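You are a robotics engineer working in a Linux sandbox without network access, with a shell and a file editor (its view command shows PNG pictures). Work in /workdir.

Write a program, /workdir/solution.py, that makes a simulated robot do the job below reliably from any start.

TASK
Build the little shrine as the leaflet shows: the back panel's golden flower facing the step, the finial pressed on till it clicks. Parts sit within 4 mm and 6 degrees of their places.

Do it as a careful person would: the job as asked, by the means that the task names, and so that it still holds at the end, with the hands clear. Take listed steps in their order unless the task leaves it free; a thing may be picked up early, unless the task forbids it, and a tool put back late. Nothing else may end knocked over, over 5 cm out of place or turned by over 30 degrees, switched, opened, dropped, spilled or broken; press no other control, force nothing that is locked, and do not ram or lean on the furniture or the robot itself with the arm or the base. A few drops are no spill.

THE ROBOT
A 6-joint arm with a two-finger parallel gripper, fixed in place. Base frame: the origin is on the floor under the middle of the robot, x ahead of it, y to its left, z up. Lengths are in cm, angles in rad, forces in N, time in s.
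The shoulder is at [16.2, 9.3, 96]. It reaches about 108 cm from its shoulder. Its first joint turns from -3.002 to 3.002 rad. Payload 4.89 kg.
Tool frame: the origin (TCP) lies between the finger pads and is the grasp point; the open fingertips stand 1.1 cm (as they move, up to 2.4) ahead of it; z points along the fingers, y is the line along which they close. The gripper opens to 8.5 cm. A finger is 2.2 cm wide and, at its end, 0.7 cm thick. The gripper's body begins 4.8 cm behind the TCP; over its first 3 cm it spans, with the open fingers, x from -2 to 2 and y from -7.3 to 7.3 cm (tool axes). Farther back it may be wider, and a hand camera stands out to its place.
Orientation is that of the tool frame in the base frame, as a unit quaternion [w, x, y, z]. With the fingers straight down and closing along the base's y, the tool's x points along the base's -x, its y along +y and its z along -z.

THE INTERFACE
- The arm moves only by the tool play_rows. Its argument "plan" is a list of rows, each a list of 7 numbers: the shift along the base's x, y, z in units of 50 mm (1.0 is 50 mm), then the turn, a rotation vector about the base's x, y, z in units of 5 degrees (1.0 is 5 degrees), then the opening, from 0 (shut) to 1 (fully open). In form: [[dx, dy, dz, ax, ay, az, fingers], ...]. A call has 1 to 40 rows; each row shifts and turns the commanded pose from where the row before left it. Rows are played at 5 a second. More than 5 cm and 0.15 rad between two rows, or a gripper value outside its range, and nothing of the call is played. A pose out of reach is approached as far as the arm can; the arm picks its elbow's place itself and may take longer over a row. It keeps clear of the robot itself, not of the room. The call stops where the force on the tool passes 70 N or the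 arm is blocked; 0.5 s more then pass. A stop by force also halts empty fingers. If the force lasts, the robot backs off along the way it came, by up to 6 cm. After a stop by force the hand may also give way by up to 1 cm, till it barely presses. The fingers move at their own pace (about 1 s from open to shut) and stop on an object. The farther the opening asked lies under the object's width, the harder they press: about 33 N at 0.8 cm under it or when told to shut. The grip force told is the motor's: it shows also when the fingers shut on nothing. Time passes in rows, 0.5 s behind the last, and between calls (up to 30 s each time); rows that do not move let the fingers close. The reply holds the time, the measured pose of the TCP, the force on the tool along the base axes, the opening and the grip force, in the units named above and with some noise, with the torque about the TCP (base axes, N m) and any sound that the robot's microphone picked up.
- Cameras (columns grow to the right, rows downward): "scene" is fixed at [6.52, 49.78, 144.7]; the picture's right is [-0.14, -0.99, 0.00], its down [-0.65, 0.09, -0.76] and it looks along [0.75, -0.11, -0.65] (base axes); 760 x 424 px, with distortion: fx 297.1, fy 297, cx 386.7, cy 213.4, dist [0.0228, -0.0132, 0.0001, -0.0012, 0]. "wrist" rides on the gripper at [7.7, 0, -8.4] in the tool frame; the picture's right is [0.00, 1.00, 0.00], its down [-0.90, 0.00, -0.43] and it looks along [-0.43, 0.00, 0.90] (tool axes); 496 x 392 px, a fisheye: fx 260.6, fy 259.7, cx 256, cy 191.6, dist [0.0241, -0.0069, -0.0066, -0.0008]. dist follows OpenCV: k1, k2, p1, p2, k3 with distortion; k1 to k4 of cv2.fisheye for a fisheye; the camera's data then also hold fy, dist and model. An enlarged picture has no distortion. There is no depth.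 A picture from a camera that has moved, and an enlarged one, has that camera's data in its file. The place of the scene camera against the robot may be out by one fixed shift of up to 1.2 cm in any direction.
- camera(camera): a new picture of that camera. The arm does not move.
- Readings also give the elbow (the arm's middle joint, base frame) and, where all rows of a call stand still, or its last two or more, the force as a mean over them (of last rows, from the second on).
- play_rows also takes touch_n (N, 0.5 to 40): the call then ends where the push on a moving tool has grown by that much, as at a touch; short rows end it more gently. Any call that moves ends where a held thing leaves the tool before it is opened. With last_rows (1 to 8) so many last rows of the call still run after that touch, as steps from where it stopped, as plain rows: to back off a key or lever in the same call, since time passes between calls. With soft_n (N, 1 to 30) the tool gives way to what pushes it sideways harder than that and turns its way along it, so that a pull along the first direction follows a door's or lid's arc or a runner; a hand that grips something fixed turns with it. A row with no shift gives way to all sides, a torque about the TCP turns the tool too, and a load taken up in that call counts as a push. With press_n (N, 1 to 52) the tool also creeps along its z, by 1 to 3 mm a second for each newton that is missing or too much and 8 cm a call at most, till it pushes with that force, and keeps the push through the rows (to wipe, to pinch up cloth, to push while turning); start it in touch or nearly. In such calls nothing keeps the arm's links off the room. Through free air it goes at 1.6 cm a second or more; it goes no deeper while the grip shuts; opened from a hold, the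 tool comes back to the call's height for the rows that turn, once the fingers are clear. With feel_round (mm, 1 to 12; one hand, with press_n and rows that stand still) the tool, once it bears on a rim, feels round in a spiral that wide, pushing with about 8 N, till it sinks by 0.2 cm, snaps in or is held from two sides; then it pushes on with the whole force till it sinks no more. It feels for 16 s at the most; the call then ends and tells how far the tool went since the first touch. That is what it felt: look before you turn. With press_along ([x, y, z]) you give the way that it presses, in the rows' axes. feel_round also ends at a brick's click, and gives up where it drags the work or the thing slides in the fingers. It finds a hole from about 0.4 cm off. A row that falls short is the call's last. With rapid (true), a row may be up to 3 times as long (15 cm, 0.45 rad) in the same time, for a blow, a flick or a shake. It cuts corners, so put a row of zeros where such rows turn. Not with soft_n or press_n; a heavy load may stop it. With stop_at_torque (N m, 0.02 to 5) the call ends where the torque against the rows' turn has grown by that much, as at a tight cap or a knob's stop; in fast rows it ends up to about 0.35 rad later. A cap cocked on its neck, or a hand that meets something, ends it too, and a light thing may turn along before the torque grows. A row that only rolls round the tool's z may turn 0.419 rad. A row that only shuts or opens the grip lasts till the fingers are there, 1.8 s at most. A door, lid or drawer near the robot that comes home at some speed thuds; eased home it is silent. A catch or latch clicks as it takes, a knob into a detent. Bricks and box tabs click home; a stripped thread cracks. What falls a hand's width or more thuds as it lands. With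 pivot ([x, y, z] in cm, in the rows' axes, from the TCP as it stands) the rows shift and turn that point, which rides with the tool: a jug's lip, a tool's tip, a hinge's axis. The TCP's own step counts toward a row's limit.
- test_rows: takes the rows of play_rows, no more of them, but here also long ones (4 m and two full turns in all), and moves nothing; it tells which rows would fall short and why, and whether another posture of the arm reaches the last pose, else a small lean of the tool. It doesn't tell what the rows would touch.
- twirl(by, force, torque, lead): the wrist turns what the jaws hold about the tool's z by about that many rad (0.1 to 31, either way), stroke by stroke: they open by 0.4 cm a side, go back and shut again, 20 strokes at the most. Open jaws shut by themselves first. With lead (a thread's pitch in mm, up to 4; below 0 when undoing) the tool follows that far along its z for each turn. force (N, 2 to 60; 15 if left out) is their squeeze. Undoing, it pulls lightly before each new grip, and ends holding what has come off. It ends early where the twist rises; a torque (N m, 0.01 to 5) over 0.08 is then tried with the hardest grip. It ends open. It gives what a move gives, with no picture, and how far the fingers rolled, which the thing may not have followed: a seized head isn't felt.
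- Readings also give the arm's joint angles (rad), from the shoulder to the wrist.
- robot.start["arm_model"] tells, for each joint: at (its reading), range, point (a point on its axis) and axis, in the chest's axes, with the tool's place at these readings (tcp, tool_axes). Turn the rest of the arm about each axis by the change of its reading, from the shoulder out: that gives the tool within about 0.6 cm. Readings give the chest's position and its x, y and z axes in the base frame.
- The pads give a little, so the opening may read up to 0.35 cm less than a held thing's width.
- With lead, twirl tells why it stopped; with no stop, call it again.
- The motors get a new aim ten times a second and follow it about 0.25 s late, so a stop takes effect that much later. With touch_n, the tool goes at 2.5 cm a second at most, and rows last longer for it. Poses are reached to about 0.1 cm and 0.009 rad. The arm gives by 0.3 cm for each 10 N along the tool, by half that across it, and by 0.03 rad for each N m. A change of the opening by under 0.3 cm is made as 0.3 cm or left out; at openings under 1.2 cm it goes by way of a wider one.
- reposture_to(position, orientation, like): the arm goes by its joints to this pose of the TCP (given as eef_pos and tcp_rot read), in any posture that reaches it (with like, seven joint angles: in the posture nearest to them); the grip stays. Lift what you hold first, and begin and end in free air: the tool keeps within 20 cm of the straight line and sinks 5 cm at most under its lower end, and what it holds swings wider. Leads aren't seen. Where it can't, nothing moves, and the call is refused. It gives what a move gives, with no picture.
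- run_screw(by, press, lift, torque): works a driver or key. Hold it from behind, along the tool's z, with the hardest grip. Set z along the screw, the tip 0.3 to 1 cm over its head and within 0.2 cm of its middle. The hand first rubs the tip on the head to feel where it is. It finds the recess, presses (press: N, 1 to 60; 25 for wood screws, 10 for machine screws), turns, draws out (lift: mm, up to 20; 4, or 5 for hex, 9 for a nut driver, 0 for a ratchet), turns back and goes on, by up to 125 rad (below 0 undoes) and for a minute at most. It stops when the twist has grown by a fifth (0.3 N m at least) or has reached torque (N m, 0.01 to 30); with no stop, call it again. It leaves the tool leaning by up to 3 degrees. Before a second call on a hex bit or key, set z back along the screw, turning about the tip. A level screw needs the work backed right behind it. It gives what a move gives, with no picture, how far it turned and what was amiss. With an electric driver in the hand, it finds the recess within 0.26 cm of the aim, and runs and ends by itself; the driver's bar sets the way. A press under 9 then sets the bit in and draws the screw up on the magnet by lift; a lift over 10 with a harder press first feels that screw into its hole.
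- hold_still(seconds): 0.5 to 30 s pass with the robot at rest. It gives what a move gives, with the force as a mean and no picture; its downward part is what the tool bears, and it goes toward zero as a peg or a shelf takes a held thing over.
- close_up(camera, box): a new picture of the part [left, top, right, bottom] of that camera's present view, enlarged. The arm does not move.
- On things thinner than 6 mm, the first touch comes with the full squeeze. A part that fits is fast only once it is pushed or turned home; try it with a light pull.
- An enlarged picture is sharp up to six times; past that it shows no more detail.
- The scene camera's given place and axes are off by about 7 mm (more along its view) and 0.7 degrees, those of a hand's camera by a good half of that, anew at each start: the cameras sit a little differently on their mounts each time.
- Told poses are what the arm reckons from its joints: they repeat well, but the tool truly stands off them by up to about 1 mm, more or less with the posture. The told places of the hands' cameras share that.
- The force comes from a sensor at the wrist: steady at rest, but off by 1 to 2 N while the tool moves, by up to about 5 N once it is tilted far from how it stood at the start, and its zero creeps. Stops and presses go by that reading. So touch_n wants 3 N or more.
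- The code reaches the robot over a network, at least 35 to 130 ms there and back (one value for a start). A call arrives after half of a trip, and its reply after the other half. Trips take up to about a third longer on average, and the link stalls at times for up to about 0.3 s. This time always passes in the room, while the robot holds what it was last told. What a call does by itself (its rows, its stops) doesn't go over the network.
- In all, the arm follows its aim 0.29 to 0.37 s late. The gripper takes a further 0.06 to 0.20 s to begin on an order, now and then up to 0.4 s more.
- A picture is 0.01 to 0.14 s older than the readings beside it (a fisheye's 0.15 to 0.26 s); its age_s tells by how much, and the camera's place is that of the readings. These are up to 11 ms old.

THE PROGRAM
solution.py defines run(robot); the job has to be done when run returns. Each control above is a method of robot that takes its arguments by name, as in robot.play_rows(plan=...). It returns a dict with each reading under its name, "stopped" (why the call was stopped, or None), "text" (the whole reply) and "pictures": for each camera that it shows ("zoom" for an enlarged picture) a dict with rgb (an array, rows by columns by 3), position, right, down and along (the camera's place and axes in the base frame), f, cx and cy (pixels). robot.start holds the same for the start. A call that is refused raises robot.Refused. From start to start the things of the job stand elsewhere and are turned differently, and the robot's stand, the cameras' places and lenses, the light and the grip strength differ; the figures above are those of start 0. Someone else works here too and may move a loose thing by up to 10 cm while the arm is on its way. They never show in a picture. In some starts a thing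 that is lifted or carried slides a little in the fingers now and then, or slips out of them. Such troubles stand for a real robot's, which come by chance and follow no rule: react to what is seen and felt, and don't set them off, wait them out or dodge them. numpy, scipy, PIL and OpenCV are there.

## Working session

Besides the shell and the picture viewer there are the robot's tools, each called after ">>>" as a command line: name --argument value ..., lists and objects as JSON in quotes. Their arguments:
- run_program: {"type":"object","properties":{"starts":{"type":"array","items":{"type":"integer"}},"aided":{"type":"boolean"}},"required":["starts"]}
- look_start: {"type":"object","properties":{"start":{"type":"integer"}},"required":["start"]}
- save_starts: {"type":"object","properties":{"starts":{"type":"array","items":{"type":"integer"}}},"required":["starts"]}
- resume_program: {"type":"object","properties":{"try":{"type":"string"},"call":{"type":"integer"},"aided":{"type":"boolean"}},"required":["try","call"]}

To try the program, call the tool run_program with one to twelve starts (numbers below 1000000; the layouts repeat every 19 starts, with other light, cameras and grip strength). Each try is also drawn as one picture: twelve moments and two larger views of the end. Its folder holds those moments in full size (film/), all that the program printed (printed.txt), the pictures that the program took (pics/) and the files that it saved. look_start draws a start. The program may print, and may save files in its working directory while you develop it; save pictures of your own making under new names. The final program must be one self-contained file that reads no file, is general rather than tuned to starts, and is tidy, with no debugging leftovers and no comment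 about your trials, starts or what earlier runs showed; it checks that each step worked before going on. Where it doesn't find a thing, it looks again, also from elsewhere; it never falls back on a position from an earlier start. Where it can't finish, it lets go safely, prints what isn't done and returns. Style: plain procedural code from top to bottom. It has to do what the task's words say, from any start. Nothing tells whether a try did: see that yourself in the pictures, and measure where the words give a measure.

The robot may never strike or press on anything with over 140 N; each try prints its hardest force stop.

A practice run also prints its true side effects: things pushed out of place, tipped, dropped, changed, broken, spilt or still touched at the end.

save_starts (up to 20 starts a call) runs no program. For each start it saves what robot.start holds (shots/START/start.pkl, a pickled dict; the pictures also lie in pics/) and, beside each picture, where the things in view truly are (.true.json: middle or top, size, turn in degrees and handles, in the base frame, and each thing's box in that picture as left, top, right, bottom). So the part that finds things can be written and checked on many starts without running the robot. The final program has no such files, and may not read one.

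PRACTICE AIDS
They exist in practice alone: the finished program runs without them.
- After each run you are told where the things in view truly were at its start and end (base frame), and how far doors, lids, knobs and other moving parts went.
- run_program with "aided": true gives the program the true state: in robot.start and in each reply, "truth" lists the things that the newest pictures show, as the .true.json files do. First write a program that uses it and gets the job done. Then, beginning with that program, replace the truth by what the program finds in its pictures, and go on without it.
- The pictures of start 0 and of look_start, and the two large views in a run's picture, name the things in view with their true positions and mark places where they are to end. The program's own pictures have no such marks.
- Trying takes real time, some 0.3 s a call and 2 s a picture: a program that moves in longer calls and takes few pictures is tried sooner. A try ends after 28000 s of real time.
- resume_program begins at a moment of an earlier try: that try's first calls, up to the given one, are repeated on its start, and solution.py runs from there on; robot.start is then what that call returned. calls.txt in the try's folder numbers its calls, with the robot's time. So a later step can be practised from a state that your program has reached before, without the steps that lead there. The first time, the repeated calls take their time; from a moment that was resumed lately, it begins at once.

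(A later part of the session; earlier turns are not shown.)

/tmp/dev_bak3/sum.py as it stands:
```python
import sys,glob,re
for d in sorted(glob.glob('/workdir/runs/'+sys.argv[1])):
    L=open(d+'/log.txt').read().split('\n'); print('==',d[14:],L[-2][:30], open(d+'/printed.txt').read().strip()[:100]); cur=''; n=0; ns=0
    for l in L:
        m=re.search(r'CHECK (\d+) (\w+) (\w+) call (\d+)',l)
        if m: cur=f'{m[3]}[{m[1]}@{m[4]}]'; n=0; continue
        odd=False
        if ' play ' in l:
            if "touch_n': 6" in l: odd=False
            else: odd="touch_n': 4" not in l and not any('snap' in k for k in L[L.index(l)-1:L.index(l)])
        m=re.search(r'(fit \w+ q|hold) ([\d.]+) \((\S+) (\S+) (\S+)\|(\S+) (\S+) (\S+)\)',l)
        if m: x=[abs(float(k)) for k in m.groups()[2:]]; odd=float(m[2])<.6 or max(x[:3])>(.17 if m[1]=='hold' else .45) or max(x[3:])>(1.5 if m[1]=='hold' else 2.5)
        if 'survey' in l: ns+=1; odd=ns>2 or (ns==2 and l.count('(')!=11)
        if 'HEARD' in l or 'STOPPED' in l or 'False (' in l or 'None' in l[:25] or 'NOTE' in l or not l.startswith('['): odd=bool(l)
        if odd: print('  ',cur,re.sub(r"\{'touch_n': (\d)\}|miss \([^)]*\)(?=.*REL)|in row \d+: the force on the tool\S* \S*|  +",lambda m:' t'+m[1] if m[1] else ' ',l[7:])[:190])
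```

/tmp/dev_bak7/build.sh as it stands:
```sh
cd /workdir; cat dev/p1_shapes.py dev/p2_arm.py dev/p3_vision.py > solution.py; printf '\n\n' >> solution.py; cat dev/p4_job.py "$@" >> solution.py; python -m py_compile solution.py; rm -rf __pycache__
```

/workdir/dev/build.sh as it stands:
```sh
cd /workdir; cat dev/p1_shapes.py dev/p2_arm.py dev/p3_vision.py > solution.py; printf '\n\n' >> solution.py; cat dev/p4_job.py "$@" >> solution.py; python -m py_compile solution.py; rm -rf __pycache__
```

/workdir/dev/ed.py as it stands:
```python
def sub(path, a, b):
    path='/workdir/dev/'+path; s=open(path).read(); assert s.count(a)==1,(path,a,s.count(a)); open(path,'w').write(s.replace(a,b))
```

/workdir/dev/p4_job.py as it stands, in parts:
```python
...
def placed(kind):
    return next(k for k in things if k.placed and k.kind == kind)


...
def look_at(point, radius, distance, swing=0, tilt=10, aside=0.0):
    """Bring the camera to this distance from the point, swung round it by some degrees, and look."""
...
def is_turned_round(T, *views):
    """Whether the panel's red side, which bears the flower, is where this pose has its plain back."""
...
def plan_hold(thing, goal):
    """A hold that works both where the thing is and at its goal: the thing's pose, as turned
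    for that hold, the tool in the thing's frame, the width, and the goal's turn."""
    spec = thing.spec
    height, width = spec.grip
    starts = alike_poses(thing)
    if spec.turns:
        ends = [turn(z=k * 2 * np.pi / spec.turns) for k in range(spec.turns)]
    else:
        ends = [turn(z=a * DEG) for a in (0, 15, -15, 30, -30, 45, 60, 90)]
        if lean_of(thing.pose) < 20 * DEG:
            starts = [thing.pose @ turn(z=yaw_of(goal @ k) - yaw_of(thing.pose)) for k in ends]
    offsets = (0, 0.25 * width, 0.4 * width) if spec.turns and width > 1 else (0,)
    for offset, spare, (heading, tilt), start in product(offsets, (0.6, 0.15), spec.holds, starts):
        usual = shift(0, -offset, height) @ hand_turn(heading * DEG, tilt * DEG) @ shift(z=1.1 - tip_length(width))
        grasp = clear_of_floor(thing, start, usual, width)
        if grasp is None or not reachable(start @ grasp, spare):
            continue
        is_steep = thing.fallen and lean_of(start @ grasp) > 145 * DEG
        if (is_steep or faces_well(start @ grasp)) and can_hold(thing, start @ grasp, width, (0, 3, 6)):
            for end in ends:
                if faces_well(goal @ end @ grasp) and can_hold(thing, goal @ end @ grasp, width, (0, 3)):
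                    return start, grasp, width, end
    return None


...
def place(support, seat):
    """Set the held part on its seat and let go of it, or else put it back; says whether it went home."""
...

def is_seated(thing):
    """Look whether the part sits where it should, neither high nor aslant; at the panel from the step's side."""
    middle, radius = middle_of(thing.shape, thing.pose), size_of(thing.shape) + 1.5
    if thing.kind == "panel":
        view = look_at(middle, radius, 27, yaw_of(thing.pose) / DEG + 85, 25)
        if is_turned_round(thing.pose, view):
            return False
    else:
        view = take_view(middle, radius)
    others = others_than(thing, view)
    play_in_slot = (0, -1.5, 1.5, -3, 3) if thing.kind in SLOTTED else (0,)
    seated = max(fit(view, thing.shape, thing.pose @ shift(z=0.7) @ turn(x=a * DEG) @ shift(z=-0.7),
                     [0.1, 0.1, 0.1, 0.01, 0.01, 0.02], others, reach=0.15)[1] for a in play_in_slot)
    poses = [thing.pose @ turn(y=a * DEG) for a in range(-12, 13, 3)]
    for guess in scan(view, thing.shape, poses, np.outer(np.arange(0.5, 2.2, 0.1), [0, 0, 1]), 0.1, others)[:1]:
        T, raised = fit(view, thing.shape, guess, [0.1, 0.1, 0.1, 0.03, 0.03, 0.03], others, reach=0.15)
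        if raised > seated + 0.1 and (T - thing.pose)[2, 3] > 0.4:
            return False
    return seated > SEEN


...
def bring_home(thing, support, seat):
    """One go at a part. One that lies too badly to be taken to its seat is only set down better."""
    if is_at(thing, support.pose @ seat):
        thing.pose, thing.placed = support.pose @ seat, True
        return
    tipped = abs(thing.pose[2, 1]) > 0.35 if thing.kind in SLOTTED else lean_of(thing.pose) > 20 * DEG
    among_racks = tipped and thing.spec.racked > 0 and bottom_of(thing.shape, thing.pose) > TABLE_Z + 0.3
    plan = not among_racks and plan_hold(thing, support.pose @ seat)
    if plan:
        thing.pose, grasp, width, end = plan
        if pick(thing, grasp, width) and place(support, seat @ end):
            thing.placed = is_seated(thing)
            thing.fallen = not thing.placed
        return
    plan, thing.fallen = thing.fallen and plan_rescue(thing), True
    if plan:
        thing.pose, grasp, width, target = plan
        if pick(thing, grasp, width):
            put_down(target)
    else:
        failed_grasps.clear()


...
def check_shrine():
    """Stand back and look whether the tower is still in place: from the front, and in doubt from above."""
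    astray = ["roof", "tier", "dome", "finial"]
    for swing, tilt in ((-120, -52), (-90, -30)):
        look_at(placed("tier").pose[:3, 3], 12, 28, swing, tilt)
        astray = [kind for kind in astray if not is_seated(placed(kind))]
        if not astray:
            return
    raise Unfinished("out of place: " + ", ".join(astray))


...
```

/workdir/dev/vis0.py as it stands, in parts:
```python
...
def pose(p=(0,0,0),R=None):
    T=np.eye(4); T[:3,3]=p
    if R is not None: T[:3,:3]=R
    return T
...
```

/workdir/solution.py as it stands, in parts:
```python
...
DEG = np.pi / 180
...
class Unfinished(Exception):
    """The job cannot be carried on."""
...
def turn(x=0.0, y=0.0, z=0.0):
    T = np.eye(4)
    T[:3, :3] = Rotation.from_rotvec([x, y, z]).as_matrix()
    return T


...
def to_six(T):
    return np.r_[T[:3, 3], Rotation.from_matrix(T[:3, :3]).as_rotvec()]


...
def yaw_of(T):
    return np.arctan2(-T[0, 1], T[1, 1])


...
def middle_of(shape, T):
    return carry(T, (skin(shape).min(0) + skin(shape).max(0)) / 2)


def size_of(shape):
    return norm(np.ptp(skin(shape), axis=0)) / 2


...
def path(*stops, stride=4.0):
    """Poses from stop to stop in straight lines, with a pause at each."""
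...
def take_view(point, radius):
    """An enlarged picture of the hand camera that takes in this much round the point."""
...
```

>>> run_program --starts '[6001,6002,6003,6004,6005,6006,6007,6008,6009,6010]'

```text
start 6001: the program ran to its end; ended at 450 s after 247 calls; force stops 0; side effects: none; picture: runs/039_start6001/film.png
truly, at the start (base frame, cm): shrine plinth middle [78.6, 13.3, 75.5], turned -36.0 degrees; shrine pillar middle [53.5, 32.8, 80.9], turned -40.0 degrees; shrine pillar middle [56.9, 29.9, 80.9], turned -40.0 degrees; shrine pillar middle [60.4, 27.0, 80.9], turned -40.0 degrees; shrine pillar middle [63.8, 24.1, 80.9], turned -40.0 degrees; green side rail middle [50.1, 24.5, 76.9], turned 50.0 degrees; green side rail middle [56.2, 19.4, 76.9], turned 50.0 degrees; painted back panel middle [63.8, 34.6, 79.4], turned -40.0 degrees; shrine roof middle [98.1, -6.0, 76.6], turned -29.0 degrees; square tower tier middle [86.3, -14.3, 75.9], turned -29.0 degrees; ribbed tower dome middle [92.1, -17.5, 76.2], turned -29.0 degrees; small tower finial middle [97.4, -20.5, 76.3], turned -29.0 degrees
truly, at the end (base frame, cm): shrine plinth middle [78.6, 13.3, 75.5], turned -36.0 degrees; shrine pillar middle [88.0, 14.1, 82.0], turned -40.0 degrees; shrine pillar middle [76.3, 22.5, 82.0], turned -41.0 degrees; shrine pillar middle [81.9, 5.6, 82.1], turned -41.0 degrees; shrine pillar middle [70.3, 14.1, 82.1], turned -41.0 degrees; green side rail middle [73.3, 18.2, 78.0], turned 54.0 degrees; painted back panel middle [82.2, 18.3, 80.5], turned -36.0 degrees; shrine roof middle [79.0, 14.1, 88.6], turned -36.0 degrees; square tower tier middle [79.0, 14.1, 91.2], turned -36.0 degrees; ribbed tower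 dome middle [79.0, 14.1, 93.4], turned -29.0 degrees; small tower finial middle [79.0, 14.1, 96.1], turned -29.0 degrees; shrine roof tray middle [95.7, -10.2, 74.6], turned -29.0 degrees; shrine pillar tray middle [57.6, 27.3, 74.9], turned -40.0 degrees; little shrine leaflet middle [95.0, 32.1, 87.3], turned -43.0 degrees
The shrine is built.

start 6002: the program ran to its end; ended at 447 s after 244 calls; force stops 0; side effects: none; picture: runs/039_start6002/film.png
truly, at the start (base frame, cm): shrine plinth middle [82.5, 2.1, 75.5], turned -35.0 degrees; shrine pillar middle [57.4, 22.2, 80.9], turned -43.0 degrees; shrine pillar middle [60.7, 19.1, 80.9], turned -43.0 degrees; shrine pillar middle [64.0, 16.1, 80.9], turned -43.0 degrees; shrine pillar middle [67.4, 13.0, 80.9], turned -43.0 degrees; green side rail middle [53.7, 14.0, 76.9], turned 47.0 degrees; green side rail middle [59.6, 8.6, 76.9], turned 47.0 degrees; painted back panel middle [67.8, 23.5, 79.4], turned -43.0 degrees; shrine roof middle [104.1, -15.1, 76.6], turned -37.0 degrees; square tower tier middle [91.3, -21.7, 75.9], turned -37.0 degrees; ribbed tower dome middle [96.6, -25.7, 76.2], turned -37.0 degrees; small tower finial middle [101.4, -29.4, 76.3], turned -37.0 degrees; shrine pillar tray middle [61.4, 16.5, 74.9], turned -43.0 degrees
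truly, at the end (base frame, cm): shrine plinth middle [82.5, 2.1, 75.5], turned -35.0 degrees; shrine pillar middle [91.9, 2.9, 82.0], turned -43.0 degrees; shrine pillar middle [80.1, 11.3, 82.0], turned -43.0 degrees; shrine pillar middle [85.8, -5.5, 82.1], turned -43.0 degrees; shrine pillar middle [74.1, 2.8, 82.1], turned -43.0 degrees; green side rail middle [88.9, -1.3, 78.0], turned 55.0 degrees; green side rail middle [77.1, 7.0, 78.0], turned 55.0 degrees; painted back panel middle [86.0, 7.1, 80.5], turned -35.0 degrees; shrine roof middle [83.0, 2.9, 88.6], turned -35.0 degrees; square tower tier middle [82.9, 2.9, 91.2], turned -35.0 degrees; ribbed tower dome middle [82.9, 2.9, 93.4], turned -37.0 degrees; small tower finial middle [82.9, 2.9, 96.1], turned -23.0 degrees; shrine roof tray middle [101.2, -18.9, 74.6], turned -37.0 degrees; shrine pillar tray middle [61.4, 16.5, 74.9], turned -43.0 degrees; little shrine leaflet middle [101.0, 19.8, 87.3], turned -44.0 degrees
The shrine is built.

start 6003: the program ran to its end; ended at 435 s after 230 calls; force stops 0; side effects: none; picture: runs/039_start6003/film.png
truly, at the start (base frame, cm): shrine plinth middle [82.6, 8.0, 75.5], turned -44.0 degrees; shrine pillar middle [56.5, 27.6, 80.9], turned -40.0 degrees; shrine pillar middle [60.0, 24.7, 80.9], turned -40.0 degrees; shrine pillar middle [63.4, 21.9, 80.9], turned -40.0 degrees; shrine pillar middle [66.9, 19.0, 80.9], turned -40.0 degrees; green side rail middle [53.2, 19.3, 76.9], turned 50.0 degrees; green side rail middle [59.3, 14.2, 76.9], turned 50.0 degrees; painted back panel middle [66.8, 29.4, 79.4], turned -40.0 degrees; shrine roof middle [104.2, -6.6, 76.6], turned -47.0 degrees; square tower tier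 middle [90.5, -11.0, 75.9], turned -47.0 degrees; ribbed tower dome middle [95.0, -15.9, 76.2], turned -47.0 degrees; small tower finial middle [99.1, -20.3, 76.3], turned -47.0 degrees
truly, at the end (base frame, cm): shrine plinth middle [82.6, 8.0, 75.5], turned -44.0 degrees; shrine pillar middle [92.0, 7.3, 82.1], turned -40.0 degrees; shrine pillar middle [81.7, 17.3, 82.1], turned -40.0 degrees; shrine pillar middle [84.7, -0.2, 82.1], turned -40.0 degrees; shrine pillar middle [74.4, 9.9, 82.1], turned -40.0 degrees; shrine roof middle [83.2, 8.5, 88.7], turned -44.0 degrees; square tower tier middle [83.3, 8.5, 91.2], turned -45.0 degrees; ribbed tower dome middle [83.3, 8.5, 93.4], turned -48.0 degrees; small tower finial middle [83.3, 8.5, 96.1], turned -47.0 degrees; shrine roof tray middle [100.7, -9.9, 74.6], turned -47.0 degrees; shrine pillar tray middle [60.7, 22.1, 74.9], turned -40.0 degrees
The shrine is built.

start 6004: the program ran to its end; ended at 465 s after 242 calls; force stops 0; side effects: none; picture: runs/039_start6004/film.png
truly, at the start (base frame, cm): shrine plinth middle [85.1, 12.7, 75.5], turned -50.0 degrees; shrine pillar middle [61.4, 33.3, 80.9], turned -47.0 degrees; shrine pillar middle [64.5, 30.0, 80.9], turned -47.0 degrees; shrine pillar middle [67.6, 26.8, 80.9], turned -47.0 degrees; shrine pillar middle [70.7, 23.5, 80.9], turned -47.0 degrees; green side rail middle [57.1, 25.5, 76.9], turned 43.0 degrees; green side rail middle [62.6, 19.7, 76.9], turned 43.0 degrees; painted back panel middle [71.9, 33.9, 79.4], turned -47.0 degrees; shrine roof middle [108.1, -3.3, 76.6], turned -45.0 degrees; square tower tier middle [94.5, -8.1, 75.9], turned -45.0 degrees; ribbed tower dome middle [99.3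, -12.9, 76.2], turned -45.0 degrees; small tower finial middle [103.5, -17.1, 76.3], turned -45.0 degrees
truly, at the end (base frame, cm): shrine plinth middle [85.1, 12.7, 75.5], turned -50.0 degrees; shrine pillar middle [94.4, 11.1, 82.1], turned -46.0 degrees; shrine pillar middle [85.1, 22.1, 82.1], turned -47.0 degrees; shrine pillar middle [86.4, 4.4, 82.1], turned -46.0 degrees; shrine pillar middle [77.2, 15.4, 82.1], turned -47.0 degrees; green side rail middle [81.1, 18.8, 78.0], turned 40.0 degrees; painted back panel middle [89.7, 16.6, 80.5], turned -50.0 degrees; shrine roof middle [85.8, 13.2, 88.6], turned -50.0 degrees; square tower tier middle [85.8, 13.1, 91.2], turned -50.0 degrees; ribbed tower dome middle [85.8, 13.1, 93.4], turned -45.0 degrees; small tower finial middle [85.8, 13.1, 96.1], turned -44.0 degrees; shrine roof tray middle [104.7, -6.7, 74.6], turned -45.0 degrees; shrine pillar tray middle [65.0, 27.4, 74.9], turned -47.0 degrees
The shrine is built.

start 6005: the program ran to its end; ended at 447 s after 242 calls; force stops 0; side effects: none; picture: runs/039_start6005/film.png
truly, at the start (base frame, cm): shrine plinth middle [72.7, 12.4, 75.5], turned -41.0 degrees; shrine pillar middle [48.3, 33.8, 80.9], turned -45.0 degrees; shrine pillar middle [51.4, 30.6, 80.9], turned -45.0 degrees; shrine pillar middle [54.6, 27.4, 80.9], turned -45.0 degrees; shrine pillar middle [57.8, 24.2, 80.9], turned -45.0 degrees; green side rail middle [44.2, 25.8, 76.9], turned 45.0 degrees; green side rail middle [49.9, 20.2, 76.9], turned 45.0 degrees; painted back panel middle [58.7, 34.6, 79.4], turned -45.0 degrees; shrine roof middle [93.9, -5.4, 76.6], turned -56.0 degrees; square tower tier middle [79.7, -7.5, 75.9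], turned -56.0 degrees; ribbed tower dome middle [83.4, -13.1, 76.2], turned -56.0 degrees; small tower finial middle [86.8, -18.1, 76.3], turned -56.0 degrees
truly, at the end (base frame, cm): shrine plinth middle [72.7, 12.4, 75.5], turned -41.0 degrees; shrine pillar middle [82.1, 12.3, 82.0], turned -45.0 degrees; shrine pillar middle [71.2, 21.7, 82.0], turned -45.0 degrees; shrine pillar middle [75.2, 4.4, 82.1], turned -45.0 degrees; shrine pillar middle [64.4, 13.9, 82.1], turned -45.0 degrees; green side rail middle [67.8, 17.8, 78.0], turned 49.0 degrees; painted back panel middle [76.7, 17.0, 80.5], turned -41.0 degrees; shrine roof middle [73.2, 13.1, 88.6], turned -41.0 degrees; square tower tier middle [73.2, 13.1, 91.2], turned -131.0 degrees; ribbed tower dome middle [73.2, 13.1, 93.4], turned -40.0 degrees; small tower finial middle [73.2, 13.1, 96.1], turned -55.0 degrees; shrine roof tray middle [90.0, -8.1, 74.6], turned -56.0 degrees; shrine pillar tray middle [52.0, 27.9, 74.9], turned -45.0 degrees; little shrine leaflet middle [92.2, 31.7, 87.3], turned -42.0 degrees
The shrine is built.

start 6006: the program ran to its end; ended at 462 s after 262 calls; force stops 0; side effects: none; picture: runs/039_start6006/film.png
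truly, at the start (base frame, cm): shrine plinth middle [76.9, 10.9, 75.5], turned -44.0 degrees; shrine pillar middle [54.4, 33.8, 80.9], turned -48.0 degrees; shrine pillar middle [57.4, 30.5, 80.9], turned -48.0 degrees; shrine pillar middle [60.4, 27.2, 80.9], turned -48.0 degrees; shrine pillar middle [63.5, 23.8, 80.9], turned -48.0 degrees; green side rail middle [49.9, 26.0, 76.9], turned 42.0 degrees; green side rail middle [55.3, 20.1, 76.9], turned 42.0 degrees; painted back panel middle [64.8, 34.2, 79.4], turned -48.0 degrees; shrine roof middle [100.7, -4.0, 76.6], turned -43.0 degrees; square tower tier middle [87.3, -9.4, 75.9], turned -43.0 degrees; ribbed tower dome middle [92.2, -13.9, 76.2], turned -43.0 degrees; small tower finial middle [96.6, -18.0, 76.3], turned -43.0 degrees; shrine pillar tray middle [57.8, 27.8, 74.9], turned -48.0 degrees
truly, at the end (base frame, cm): shrine plinth middle [76.9, 10.9, 75.5], turned -44.0 degrees; shrine pillar middle [86.3, 10.4, 82.0], turned -48.0 degrees; shrine pillar middle [75.9, 20.3, 82.0], turned -48.0 degrees; shrine pillar middle [79.1, 2.8, 82.1], turned -47.0 degrees; shrine pillar middle [68.7, 12.7, 82.1], turned -48.0 degrees; green side rail middle [72.3, 16.5, 78.0], turned 46.0 degrees; painted back panel middle [81.1, 15.3, 80.5], turned -44.0 degrees; shrine roof middle [77.5, 11.5, 88.6], turned -44.0 degrees; square tower tier middle [77.5, 11.5, 91.2], turned -44.0 degrees; ribbed tower dome middle [77.5, 11.5, 93.4], turned -43.0 degrees; small tower finial middle [77.5, 11.5, 96.1], turned -42.0 degrees; shrine roof tray middle [97.4, -7.5, 74.6], turned -43.0 degrees; shrine pillar tray middle [57.8, 27.8, 74.9], turned -48.0 degrees
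The shrine is built.

start 6007: the program ran to its end; ended at 449 s after 248 calls; force stops 0; side effects: none; picture: runs/039_start6007/film.png
truly, at the start (base frame, cm): shrine plinth middle [85.4, 3.9, 75.5], turned -41.0 degrees; shrine pillar middle [59.6, 24.8, 80.9], turned -41.0 degrees; shrine pillar middle [63.0, 21.9, 80.9], turned -41.0 degrees; shrine pillar middle [66.3, 18.9, 80.9], turned -41.0 degrees; shrine pillar middle [69.7, 15.9, 80.9], turned -41.0 degrees; green side rail middle [56.0, 16.7, 76.9], turned 49.0 degrees; green side rail middle [62.0, 11.4, 76.9], turned 49.0 degrees; painted back panel middle [69.9, 26.4, 79.4], turned -41.0 degrees; shrine roof middle [107.5, -10.4, 76.6], turned -43.0 degrees; square tower tier middle [94.1, -15.7, 75.9], turned -43.0 degrees; ribbed tower dome middle [99.0, -20.2, 76.2], turned -43.0 degrees; small tower finial middle [103.4, -24.3, 76.3], turned -43.0 degrees
truly, at the end (base frame, cm): shrine plinth middle [85.4, 3.9, 75.5], turned -41.0 degrees; shrine pillar middle [94.8, 3.8, 82.0], turned -42.0 degrees; shrine pillar middle [84.0, 13.2, 82.0], turned -42.0 degrees; shrine pillar middle [88.0, -4.1, 82.1], turned -42.0 degrees; shrine pillar middle [77.1, 5.4, 82.1], turned -41.0 degrees; green side rail middle [80.6, 9.3, 78.0], turned 49.0 degrees; painted back panel middle [89.4, 8.5, 80.5], turned -41.0 degrees; shrine roof middle [86.0, 4.5, 88.6], turned -41.0 degrees; square tower tier middle [85.9, 4.5, 91.2], turned -41.0 degrees; ribbed tower dome middle [86.0, 4.5, 93.4], turned -42.0 degrees; small tower finial middle [86.0, 4.5, 96.1], turned -28.0 degrees; shrine roof tray middle [104.3, -13.9, 74.6], turned -43.0 degrees; shrine pillar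 tray middle [63.6, 19.2, 74.9], turned -41.0 degrees; little shrine leaflet middle [105.8, 22.1, 87.3], turned -42.0 degrees
The shrine is built.

start 6008: the program ran to its end; ended at 433 s after 240 calls; force stops 0; side effects: none; picture: runs/039_start6008/film.png
truly, at the start (base frame, cm): shrine plinth middle [70.0, 10.2, 75.5], turned -50.0 degrees; shrine pillar middle [48.4, 33.0, 80.9], turned -54.0 degrees; shrine pillar middle [51.0, 29.3, 80.9], turned -54.0 degrees; shrine pillar middle [53.6, 25.7, 80.9], turned -54.0 degrees; shrine pillar middle [56.2, 22.0, 80.9], turned -54.0 degrees; green side rail middle [43.1, 25.8, 76.9], turned 36.0 degrees; green side rail middle [47.7, 19.3, 76.9], turned 36.0 degrees; painted back panel middle [58.8, 32.2, 79.4], turned -54.0 degrees; shrine roof middle [93.8, -5.7, 76.6], turned -58.0 degrees; square tower tier middle [79.5, -7.2, 75.9], turned -58.0 degrees; ribbed tower dome middle [83.0, -12.9, 76.2], turned -58.0 degrees; small tower finial middle [86.2, -18.0, 76.3], turned -58.0 degrees; shrine pillar tray middle [51.1, 26.6, 74.9], turned -54.0 degrees
truly, at the end (base frame, cm): shrine plinth middle [70.0, 10.2, 75.5], turned -50.0 degrees; shrine pillar middle [79.3, 8.7, 82.0], turned -54.0 degrees; shrine pillar middle [70.1, 19.7, 82.0], turned -55.0 degrees; shrine pillar middle [71.4, 2.0, 82.0], turned -54.0 degrees; shrine pillar middle [62.1, 12.9, 82.1], turned -54.0 degrees; green side rail middle [75.4, 5.3, 78.0], turned 40.0 degrees; painted back panel middle [74.7, 14.1, 80.5], turned -50.0 degrees; shrine roof middle [70.7, 10.8, 88.6], turned -50.0 degrees; square tower tier middle [70.7, 10.7, 91.2], turned -49.0 degrees; ribbed tower dome middle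 [70.8, 10.7, 93.4], turned -59.0 degrees; small tower finial middle [70.8, 10.7, 96.1], turned -59.0 degrees; shrine roof tray middle [89.8, -8.2, 74.6], turned -58.0 degrees; shrine pillar tray middle [51.1, 26.6, 74.9], turned -54.0 degrees
The shrine is built.

start 6009: the program ran to its end; ended at 460 s after 242 calls; force stops 0; side effects: none; picture: runs/039_start6009/film.png
truly, at the start (base frame, cm): shrine plinth middle [82.3, 16.6, 75.5], turned -52.0 degrees; shrine pillar middle [58.9, 37.3, 80.9], turned -45.0 degrees; shrine pillar middle [62.0, 34.1, 80.9], turned -45.0 degrees; shrine pillar middle [65.2, 30.9, 80.9], turned -45.0 degrees; shrine pillar middle [68.4, 27.8, 80.9], turned -45.0 degrees; green side rail middle [54.8, 29.3, 76.9], turned 45.0 degrees; green side rail middle [60.5, 23.7, 76.9], turned 45.0 degrees; painted back panel middle [69.3, 38.2, 79.4], turned -45.0 degrees; shrine roof middle [103.3, -3.5, 76.6], turned -54.0 degrees; square tower tier middle [89.1, -6.1, 75.9], turned -54.0 degrees; ribbed tower dome middle [93.0, -11.5, 76.2], turned -54.0 degrees; small tower finial middle [96.5, -16.4, 76.3], turned -54.0 degrees
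truly, at the end (base frame, cm): shrine plinth middle [82.3, 16.6, 75.5], turned -52.0 degrees; shrine pillar middle [91.5, 14.6, 82.0], turned -45.0 degrees; shrine pillar middle [82.7, 26.0, 82.0], turned -45.0 degrees; shrine pillar middle [83.3, 8.2, 82.1], turned -46.0 degrees; shrine pillar middle [74.5, 19.6, 82.1], turned -45.0 degrees; green side rail middle [87.4, 11.4, 78.0], turned 38.0 degrees; green side rail middle [78.6, 22.7, 78.0], turned 38.0 degrees; painted back panel middle [87.1, 20.3, 80.5], turned -52.0 degrees; shrine roof middle [83.0, 17.1, 88.6], turned -52.0 degrees; square tower tier middle [82.9, 17.1, 91.2], turned -52.0 degrees; ribbed tower dome middle [82.9, 17.1, 93.4], turned -54.0 degrees; small tower finial middle [82.9, 17.1, 96.1], turned -55.0 degrees; shrine roof tray middle [99.4, -6.3, 74.6], turned -54.0 degrees; shrine pillar tray middle [62.6, 31.5, 74.9], turned -45.0 degrees; little shrine leaflet middle [104.2, 33.8, 87.3], turned -32.0 degrees
The shrine is built.

start 6010: the program ran to its end; ended at 442 s after 241 calls; force stops 0; side effects: none; picture: runs/039_start6010/film.png
truly, at the start (base frame, cm): shrine plinth middle [86.4, 4.7, 75.5], turned -51.0 degrees; shrine pillar middle [61.5, 26.0, 80.9], turned -46.0 degrees; shrine pillar middle [64.7, 22.8, 80.9], turned -46.0 degrees; shrine pillar middle [67.8, 19.6, 80.9], turned -46.0 degrees; shrine pillar middle [70.9, 16.4, 80.9], turned -46.0 degrees; green side rail middle [57.3, 18.1, 76.9], turned 44.0 degrees; green side rail middle [62.9, 12.4, 76.9], turned 44.0 degrees; painted back panel middle [72.0, 26.8, 79.4], turned -46.0 degrees; shrine roof middle [105.6, -12.3, 76.6], turned -48.0 degrees; square tower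 tier middle [91.8, -16.4, 75.9], turned -48.0 degrees; ribbed tower dome middle [96.3, -21.4, 76.2], turned -48.0 degrees; small tower finial middle [100.3, -25.8, 76.3], turned -48.0 degrees; shrine pillar tray middle [65.2, 20.1, 74.9], turned -46.0 degrees
truly, at the end (base frame, cm): shrine plinth middle [86.4, 4.7, 75.5], turned -51.0 degrees; shrine pillar middle [95.7, 3.0, 82.0], turned -46.0 degrees; shrine pillar middle [86.6, 14.1, 82.0], turned -45.0 degrees; shrine pillar middle [87.7, -3.6, 82.1], turned -43.0 degrees; shrine pillar middle [78.5, 7.6, 82.1], turned -46.0 degrees; green side rail middle [91.7, -0.4, 78.0], turned 39.0 degrees; shrine roof middle [87.1, 5.2, 88.6], turned -50.0 degrees; square tower tier middle [87.1, 5.3, 91.2], turned -50.0 degrees; ribbed tower dome middle [87.2, 5.3, 93.4], turned -48.0 degrees; small tower finial middle [87.2, 5.3, 96.1], turned -48.0 degrees; shrine roof tray middle [102.0, -15.5, 74.6], turned -48.0 degrees; shrine pillar tray middle [65.1, 20.2, 74.9], turned -46.0 degrees; little shrine leaflet middle [106.5, 23.3, 87.3], turned -36.0 degrees
The shrine is built.
```

```bash
cd /workdir; cp -r dev /tmp/dev_bak8; cp solution.py dev/solution_039.py; python - <<'E'
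import sys; sys.path.insert(0,'/workdir/dev')
from ed import sub
sub('p4_job.py','''        ends = [turn(z=k * 2 * np.pi / spec.turns) for k in range(spec.turns)]
''','''        ends = [turn(z=k * 2 * np.pi / spec.turns) for k in range(spec.turns)]
        starts.sort(key=lambda T: norm(to_six(inv(goal) @ T)[3:]))
''')
sub('p4_job.py','''def is_seated(thing):
    """Look whether the part sits where it should, neither high nor aslant; at the panel from the step's side."""
    middle, radius = middle_of(thing.shape, thing.pose), size_of(thing.shape) + 1.5
    if thing.kind == "panel":
        view = look_at(middle, radius, 27, yaw_of(thing.pose) / DEG + 85, 25)
        if is_turned_round(thing.pose, view):
            return False
    else:
        view = take_view(middle, radius)
''','''def look_from_step(point, distance, tilt):
    look_at(point, 15, distance, yaw_of(placed("plinth").pose) / DEG + 85, tilt)


def is_seated(thing):
    """Look whether the part sits where it should, neither high nor aslant nor the wrong way round."""
    view = take_view(middle_of(thing.shape, thing.pose), size_of(thing.shape) + 1.5)
    if thing.kind == "panel" and is_turned_round(thing.pose, view):
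        return False
''')
sub('p4_job.py','''            thing.placed = is_seated(thing)
''','''            if thing.kind == "panel":
                look_from_step(middle_of(thing.shape, thing.pose), 27, 25)
            thing.placed = is_seated(thing)
''')
sub('p4_job.py','''    """Stand back and look whether the tower is still in place: from the front, and in doubt from above."""
    astray = ["roof", "tier", "dome", "finial"]
    for swing, tilt in ((-120, -52), (-90, -30)):
        look_at(placed("tier").pose[:3, 3], 12, 28, swing, tilt)
        astray = [kind for kind in astray if not is_seated(placed(kind))]
        if not astray:
            return
    raise Unfinished("out of place: " + ", ".join(astray))
''','''    """Stand back and look, from above and then in under the roof, whether every part is still in place."""
    look_at(placed("tier").pose[:3, 3], 15, 34, -120, -52)
    astray = [k for k in things if k.placed and not is_seated(k)]
    look_from_step(placed("roof").pose[:3, 3], 35, 52)
    astray = [k.kind for k in astray if not is_seated(k)]
    if astray:
        raise Unfinished("not seen in place: " + ", ".join(astray))
''')
E
sh dev/build.sh dev/debug.py
```

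```text
(no output)
```

>>> run_program --starts '[6005,6003,6008,6010]' --aided true

```text
start 6005: the program ran to its end; ended at 453 s after 252 calls; force stops 0; side effects: none; picture: runs/040_start6005/film.png
truly, at the start (base frame, cm): shrine plinth middle [72.7, 12.4, 75.5], turned -41.0 degrees; shrine pillar middle [48.3, 33.8, 80.9], turned -45.0 degrees; shrine pillar middle [51.4, 30.6, 80.9], turned -45.0 degrees; shrine pillar middle [54.6, 27.4, 80.9], turned -45.0 degrees; shrine pillar middle [57.8, 24.2, 80.9], turned -45.0 degrees; green side rail middle [44.2, 25.8, 76.9], turned 45.0 degrees; green side rail middle [49.9, 20.2, 76.9], turned 45.0 degrees; painted back panel middle [58.7, 34.6, 79.4], turned -45.0 degrees; shrine roof middle [93.9, -5.4, 76.6], turned -56.0 degrees; square tower tier middle [79.7, -7.5, 75.9], turned -56.0 degrees; ribbed tower dome middle [83.4, -13.1, 76.2], turned -56.0 degrees; small tower finial middle [86.8, -18.1, 76.3], turned -56.0 degrees
truly, at the end (base frame, cm): shrine plinth middle [72.7, 12.4, 75.5], turned -41.0 degrees; shrine pillar middle [82.1, 12.3, 82.0], turned -45.0 degrees; shrine pillar middle [71.3, 21.7, 82.0], turned -45.0 degrees; shrine pillar middle [75.2, 4.4, 82.1], turned -45.0 degrees; shrine pillar middle [64.4, 13.9, 82.1], turned -45.0 degrees; green side rail middle [78.7, 8.3, 78.0], turned 49.0 degrees; green side rail middle [67.8, 17.8, 78.0], turned 49.0 degrees; painted back panel middle [76.7, 17.0, 80.5], turned -41.0 degrees; shrine roof middle [73.2, 13.1, 88.6], turned -41.0 degrees; square tower tier middle [73.2, 13.1, 91.2], turned -41.0 degrees; ribbed tower dome middle [73.2, 13.1, 93.4], turned -41.0 degrees; small tower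 finial middle [73.2, 13.1, 96.1], turned -55.0 degrees; shrine roof tray middle [90.0, -8.1, 74.6], turned -56.0 degrees; shrine pillar tray middle [52.0, 27.9, 74.9], turned -45.0 degrees
The shrine is built.

start 6003: the program ran to its end; ended at 466 s after 259 calls; force stops 0; side effects: none; picture: runs/040_start6003/film.png
truly, at the start (base frame, cm): shrine plinth middle [82.6, 8.0, 75.5], turned -44.0 degrees; shrine pillar middle [56.5, 27.6, 80.9], turned -40.0 degrees; shrine pillar middle [60.0, 24.7, 80.9], turned -40.0 degrees; shrine pillar middle [63.4, 21.9, 80.9], turned -40.0 degrees; shrine pillar middle [66.9, 19.0, 80.9], turned -40.0 degrees; green side rail middle [53.2, 19.3, 76.9], turned 50.0 degrees; green side rail middle [59.3, 14.2, 76.9], turned 50.0 degrees; painted back panel middle [66.8, 29.4, 79.4], turned -40.0 degrees; shrine roof middle [104.2, -6.6, 76.6], turned -47.0 degrees; square tower tier middle [90.5, -11.0, 75.9], turned -47.0 degrees; ribbed tower dome middle [95.0, -15.9, 76.2], turned -47.0 degrees; small tower finial middle [99.1, -20.3, 76.3], turned -47.0 degrees
truly, at the end (base frame, cm): shrine plinth middle [82.6, 8.0, 75.5], turned -44.0 degrees; shrine pillar middle [92.0, 7.3, 82.0], turned -39.0 degrees; shrine pillar middle [81.7, 17.4, 82.0], turned -40.0 degrees; shrine pillar middle [84.7, -0.2, 82.0], turned -40.0 degrees; shrine pillar middle [74.4, 9.9, 82.0], turned -40.0 degrees; green side rail middle [88.4, 3.6, 78.0], turned 46.0 degrees; green side rail middle [78.0, 13.6, 78.0], turned 46.0 degrees; painted back panel middle [86.9, 12.3, 80.5], turned -44.0 degrees; shrine roof middle [83.2, 8.5, 88.6], turned -44.0 degrees; square tower tier middle [83.2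, 8.5, 91.2], turned -44.0 degrees; ribbed tower dome middle [83.3, 8.5, 93.4], turned -47.0 degrees; small tower finial middle [83.3, 8.5, 96.1], turned -47.0 degrees; shrine pillar tray middle [60.8, 22.1, 74.9], turned -40.0 degrees; shrine roof tray middle [100.7, -9.9, 74.6], turned -47.0 degrees
The shrine is built.

start 6008: the program ran to its end; ended at 455 s after 263 calls; force stops 0; side effects: none; picture: runs/040_start6008/film.png
truly, at the start (base frame, cm): shrine plinth middle [70.0, 10.2, 75.5], turned -50.0 degrees; shrine pillar middle [48.4, 33.0, 80.9], turned -54.0 degrees; shrine pillar middle [51.0, 29.3, 80.9], turned -54.0 degrees; shrine pillar middle [53.6, 25.7, 80.9], turned -54.0 degrees; shrine pillar middle [56.2, 22.0, 80.9], turned -54.0 degrees; green side rail middle [43.1, 25.8, 76.9], turned 36.0 degrees; green side rail middle [47.7, 19.3, 76.9], turned 36.0 degrees; painted back panel middle [58.8, 32.2, 79.4], turned -54.0 degrees; shrine roof middle [93.8, -5.7, 76.6], turned -58.0 degrees; square tower tier middle [79.5, -7.2, 75.9], turned -58.0 degrees; ribbed tower dome middle [83.0, -12.9, 76.2], turned -58.0 degrees; small tower finial middle [86.2, -18.0, 76.3], turned -58.0 degrees; shrine pillar tray middle [51.1, 26.6, 74.9], turned -54.0 degrees
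truly, at the end (base frame, cm): shrine plinth middle [70.0, 10.2, 75.5], turned -50.0 degrees; shrine pillar middle [79.3, 8.7, 82.0], turned -54.0 degrees; shrine pillar middle [70.0, 19.7, 82.0], turned -54.0 degrees; shrine pillar middle [71.4, 1.9, 82.1], turned -54.0 degrees; shrine pillar middle [62.1, 12.9, 82.1], turned -55.0 degrees; green side rail middle [75.4, 5.3, 78.0], turned 40.0 degrees; green side rail middle [66.1, 16.3, 78.0], turned 40.0 degrees; painted back panel middle [74.7, 14.1, 80.5], turned -50.0 degrees; shrine roof middle [70.7, 10.8, 88.6], turned -49.0 degrees; square tower tier middle [70.7, 10.8, 91.2], turned -49.0 degrees; ribbed tower dome middle [70.7, 10.8, 93.4], turned -59.0 degrees; small tower finial middle [70.7, 10.8, 96.1], turned -58.0 degrees; shrine pillar tray middle [51.1, 26.7, 74.9], turned -54.0 degrees; shrine roof tray middle [89.8, -8.2, 74.6], turned -58.0 degrees
The shrine is built.

start 6010: the program ran to its end; ended at 652 s after 333 calls; force stops 0; side effects: none; picture: runs/040_start6010/film.png
truly, at the start (base frame, cm): shrine plinth middle [86.4, 4.7, 75.5], turned -51.0 degrees; shrine pillar middle [61.5, 26.0, 80.9], turned -46.0 degrees; shrine pillar middle [64.7, 22.8, 80.9], turned -46.0 degrees; shrine pillar middle [67.8, 19.6, 80.9], turned -46.0 degrees; shrine pillar middle [70.9, 16.4, 80.9], turned -46.0 degrees; green side rail middle [57.3, 18.1, 76.9], turned 44.0 degrees; green side rail middle [62.9, 12.4, 76.9], turned 44.0 degrees; painted back panel middle [72.0, 26.8, 79.4], turned -46.0 degrees; shrine roof middle [105.6, -12.3, 76.6], turned -48.0 degrees; square tower tier middle [91.8, -16.4, 75.9], turned -48.0 degrees; ribbed tower dome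 middle [96.3, -21.4, 76.2], turned -48.0 degrees; small tower finial middle [100.3, -25.8, 76.3], turned -48.0 degrees; shrine pillar tray middle [65.2, 20.1, 74.9], turned -46.0 degrees
truly, at the end (base frame, cm): shrine plinth middle [86.4, 4.7, 75.5], turned -51.0 degrees; shrine pillar middle [95.7, 3.0, 82.0], turned -46.0 degrees; shrine pillar middle [86.6, 14.1, 82.0], turned -46.0 degrees; shrine pillar middle [87.6, -3.6, 82.1], turned -46.0 degrees; shrine pillar middle [78.5, 7.6, 82.1], turned -46.0 degrees; green side rail middle [91.6, -0.4, 78.0], turned -141.0 degrees; green side rail middle [82.6, 10.8, 78.0], turned 39.0 degrees; painted back panel middle [91.1, 8.6, 80.5], turned -51.0 degrees; shrine roof middle [87.1, 5.2, 88.6], turned -50.0 degrees; square tower tier middle [87.2, 5.2, 91.2], turned -50.0 degrees; ribbed tower dome middle [87.2, 5.3, 93.4], turned -48.0 degrees; small tower finial middle [87.2, 5.3, 96.1], turned -47.0 degrees; shrine pillar tray middle [65.1, 20.2, 74.9], turned -46.0 degrees; shrine roof tray middle [102.0, -15.5, 74.6], turned -48.0 degrees
The shrine is built.
```

```bash
cd /workdir && python dev/sum.py '040*' 26 | cut -c1-200 | head -50; for d in runs/040*; do grep seated $d/log.txt | tail -n +12 | awk '{printf "%s:%s %s/%s  ", substr($4,1,3), substr($5,1,1), $6, $7}'; echo; done
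```

```text
== 040_start6003 [465.3] end 45.460431026 The shrine is built.
   panel[1@41]  #3 hold 0.59 (-0.09 -0.07 0.02|-0.0 -0.1 0.0) 0.6 true-est [ 0.02 0.09 -0.01] tilt 0/0
   panel[1@41]  lowered False (-0.03 -0.00 1.28|0.1 -0.1 -0.1) NOTE
   pillar[7@104]  #21 hold 0.54 (0.01 0.06 -0.01|0.4 0.1 -0.0) 2.15 true-est [-0.2 0.03 -0.04] tilt 1/0
   roof[15@173]  #42 fit plinth q 0.50 (0.01 -0.07 -0.00|-0.0 -0.0 0.7)
   finial[21@225]  HEARD snap call 234
   finial[21@225]  #62 seated plinth True 0.68 0.68 (-0.03 0.00 -0.02|0.2 0.0 -0.4) NOTE
   finial[21@225]  #63 seated panel False 0.00 0.00 (-0.00 0.00 -0.00|-0.0 -0.0 0.0) NOTE
   finial[21@225]  #64 seated rail False 0.00 0.00 (0.00 0.00 0.00|-0.0 -0.0 0.0) NOTE
   finial[21@225]  #65 seated rail False 0.00 0.00 (0.00 0.00 -0.00|-0.0 -0.0 0.0) NOTE
   finial[21@225]  #66 seated pillar True 0.53 0.20 (-0.03 -0.02 -0.01|-0.1 -0.2 0.0) NOTE
   finial[21@225]  #67 seated pillar True 0.58 0.18 (-0.00 -0.01 0.01|-0.0 -0.1 0.0) NOTE
   finial[21@225]  #68 seated pillar True 0.64 0.64 (-0.05 0.04 -0.01|0.3 -0.2 -0.0) NOTE
== 040_start6005 [452.1] end 45.423870232 The shrine is built.
   finial[21@217]  HEARD snap 10 call 232
   finial[21@217]  #59 seated plinth True 0.77 0.75 (0.07 -0.03 0.02|0.1 -0.1 -0.2) NOTE
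   finial[21@217]  #60 seated panel False 0.00 0.00 (0.00 0.00 0.00|0.0 0.0 -0.0) NOTE
   finial[21@217]  #61 seated rail False 0.00 0.00 (0.00 0.00 0.00|0.0 -0.0 -0.0) NOTE
   finial[21@217]  #62 seated rail False 0.00 0.00 (0.00 0.00 0.00|0.0 -0.0 -0.0) NOTE
== 040_start6008 [454.1] end 46.849968087 The shrine is built.
   finial[21@228]  HEARD snap 17 call 243
   finial[21@228]  #60 seated panel False 0.00 0.00 (-0.00 0.00 0.00|-0.0 -0.0 0.0) NOTE
   finial[21@228]  #61 seated rail False 0.00 0.00 (-0.00 -0.00 0.00|0.0 -0.0 -0.0) NOTE
   finial[21@228]  #62 seated rail False 0.00 0.00 (0.00 -0.00 0.00|0.0 -0.0 -0.0) NOTE
   finial[21@228]  #63 seated pillar True 0.59 0.20 (-0.02 -0.01 0.00|0.0 -0.1 0.0) NOTE
   finial[21@228]  #65 seated pillar True 0.57 0.16 (-0.07 -0.09 -0.01|-0.2 -0.1 0.0) NOTE
   finial[21@228]  #69 seated dome True 0.78 0.76 (-0.00 -0.02 0.03|-0.0 0.0 -0.0) NOTE
== 040_start6010 [651.2] end 96.77757962 The shrine is built.
   rail[3@67]  STOPPED stopped in row 24: the held thing left the tool; the commanded pose is now the measured one [92.34, -1.71, 89.96] call 68
   rail[3@67]  #9 fallen rail q 0.79 at [13.1 -5.3 -1.2] lean 95 bottom 75.21 true-est [ 0.05 -0.08 -0.09] tilt 94 13s
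   rail[3@67]  rescue w 7.0 yaw -27 tilt 1d -> yaw -141 tilt 5d lean 90
   rail[3@67]  put_down (75.80 -3.98 74.29|83.5 -39.6 -39.6)
   rail[3@67]  #11 hold 0.91 (0.03 -0.44 0.02|-4.7 0.0 0.0) 6.99 true-est [-0.03 0.07 0.01] tilt 84/85
   rail[3@67]  #14 fallen rail q 0.86 at [ -0.1 -17. -2.7] lean 89 bottom 74.00 true-est [ 0.11 -0.13 -0.03] tilt 90 12s
   rail[3@67]  plan rail None NOTE
   rail[3@67]  rescue w 7.0 yaw 39 tilt 30d -> yaw -141 tilt 59u lean 0
   rail[3@67]  put_down (73.95 -5.50 74.00|0.0 0.0 -50.7)
   rail[3@67]  STOPPED stopped in row 15: the held thing left the tool; the commanded pose is now the measured one [72.79, -6.42, 79.52] call 104
   rail[3@67]  #17 fallen rail q 0.84 at [ -0.5 -18.5 -2.7] lean 89 bottom 74.00 true-est [ 0.03 -0.12 -0.04] tilt 90 11s
   rail[3@67]  plan rail None NOTE
   rail[3@67]  rescue w 7.0 yaw -13 tilt 30d -> yaw -141 tilt 59u lean 0
   rail[3@67]  put_down (73.95 -5.50 74.00|0.0 0.0 -50.7)
   rail[3@67]  #21 fallen rail q 0.78 at [ -0.2 -16.9 -0.6] lean 0 bottom 74.00 true-est [ 0.01 -0.06 0.01] tilt 0 12s
   rail[3@67]  plan rail yaw -51 tilt 15d -> yaw 39 tilt 15d NOTE
   rail[6@154]  #28 hold 0.9 (0.07 0.00 -0.46|-0.0 -0.9 0.0) 0.59 true-est [0.01 0.03 0.03] tilt 1/1
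   finial[22@297]  HEARD snap 17 call 313
   finial[22@297]  #76 seated panel False 0.00 0.00 (0.00 -0.00 0.00|-0.0 0.0 -0.0) NOTE
   finial[22@297]  #77 seated rail False 0.00 0.00 (0.00 0.00 0.00|0.0 0.0 -0.0) NOTE
   finial[22@297]  #78 seated rail False 0.00 0.00 (0.00 0.00 0.00|0.0 0.0 -0.0) NOTE
   finial[22@297]  #80 seated pillar True 0.60 0.25 (0.02 0.00 -0.01|-0.0 0.2 -0.0) NOTE
pli:T 0.68/0.68  pan:F 0.00/0.00  rai:F 0.00/0.00  rai:F 0.00/0.00  pil:T 0.53/0.20  pil:T 0.58/0.18  pil:T 0.64/0.64  pil:T 0.67/0.64  roo:T 0.70/0.51  tie:T 0.83/0.47  dom:T 0.72/0.41  fin:T 0.79/0.30  pan:T 0.69/0.33  rai:T 0.77/0.52  rai:T 0.75/0.51  
pli:T 0.77/0.75  pan:F 0.00/0.00  rai:F 0.00/0.00  rai:F 0.00/0.00  pil:T 0.68/0.17  pil:T 0.69/0.27  pil:T 0.66/0.22  pil:T 0.78/0.73  roo:T 0.83/0.47  tie:T 0.88/0.57  dom:T 0.78/0.73  fin:T 0.83/0.29  pan:T 0.82/0.43  rai:T 0.82/0.64  rai:T 0.87/0.40  
pli:T 0.80/0.77  pan:F 0.00/0.00  rai:F 0.00/0.00  rai:F 0.00/0.00  pil:T 0.59/0.20  pil:T 0.66/0.20  pil:T 0.57/0.16  pil:T 0.76/0.27  roo:T 0.73/0.44  tie:T 0.76/0.43  dom:T 0.78/0.76  fin:T 0.79/0.36  pan:T 0.78/0.41  rai:T 0.88/0.42  rai:T 0.85/0.59  
pli:T 0.82/0.77  pan:F 0.00/0.00  rai:F 0.00/0.00  rai:F 0.00/0.00  pil:T 0.65/0.19  pil:T 0.60/0.25  pil:T 0.65/0.23  pil:T 0.71/0.25  roo:T 0.78/0.44  tie:T 0.82/0.45  dom:T 0.76/0.72  fin:T 0.78/0.37  pan:T 0.80/0.37  rai:T 0.86/0.41  rai:T 0.86/0.73  
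```

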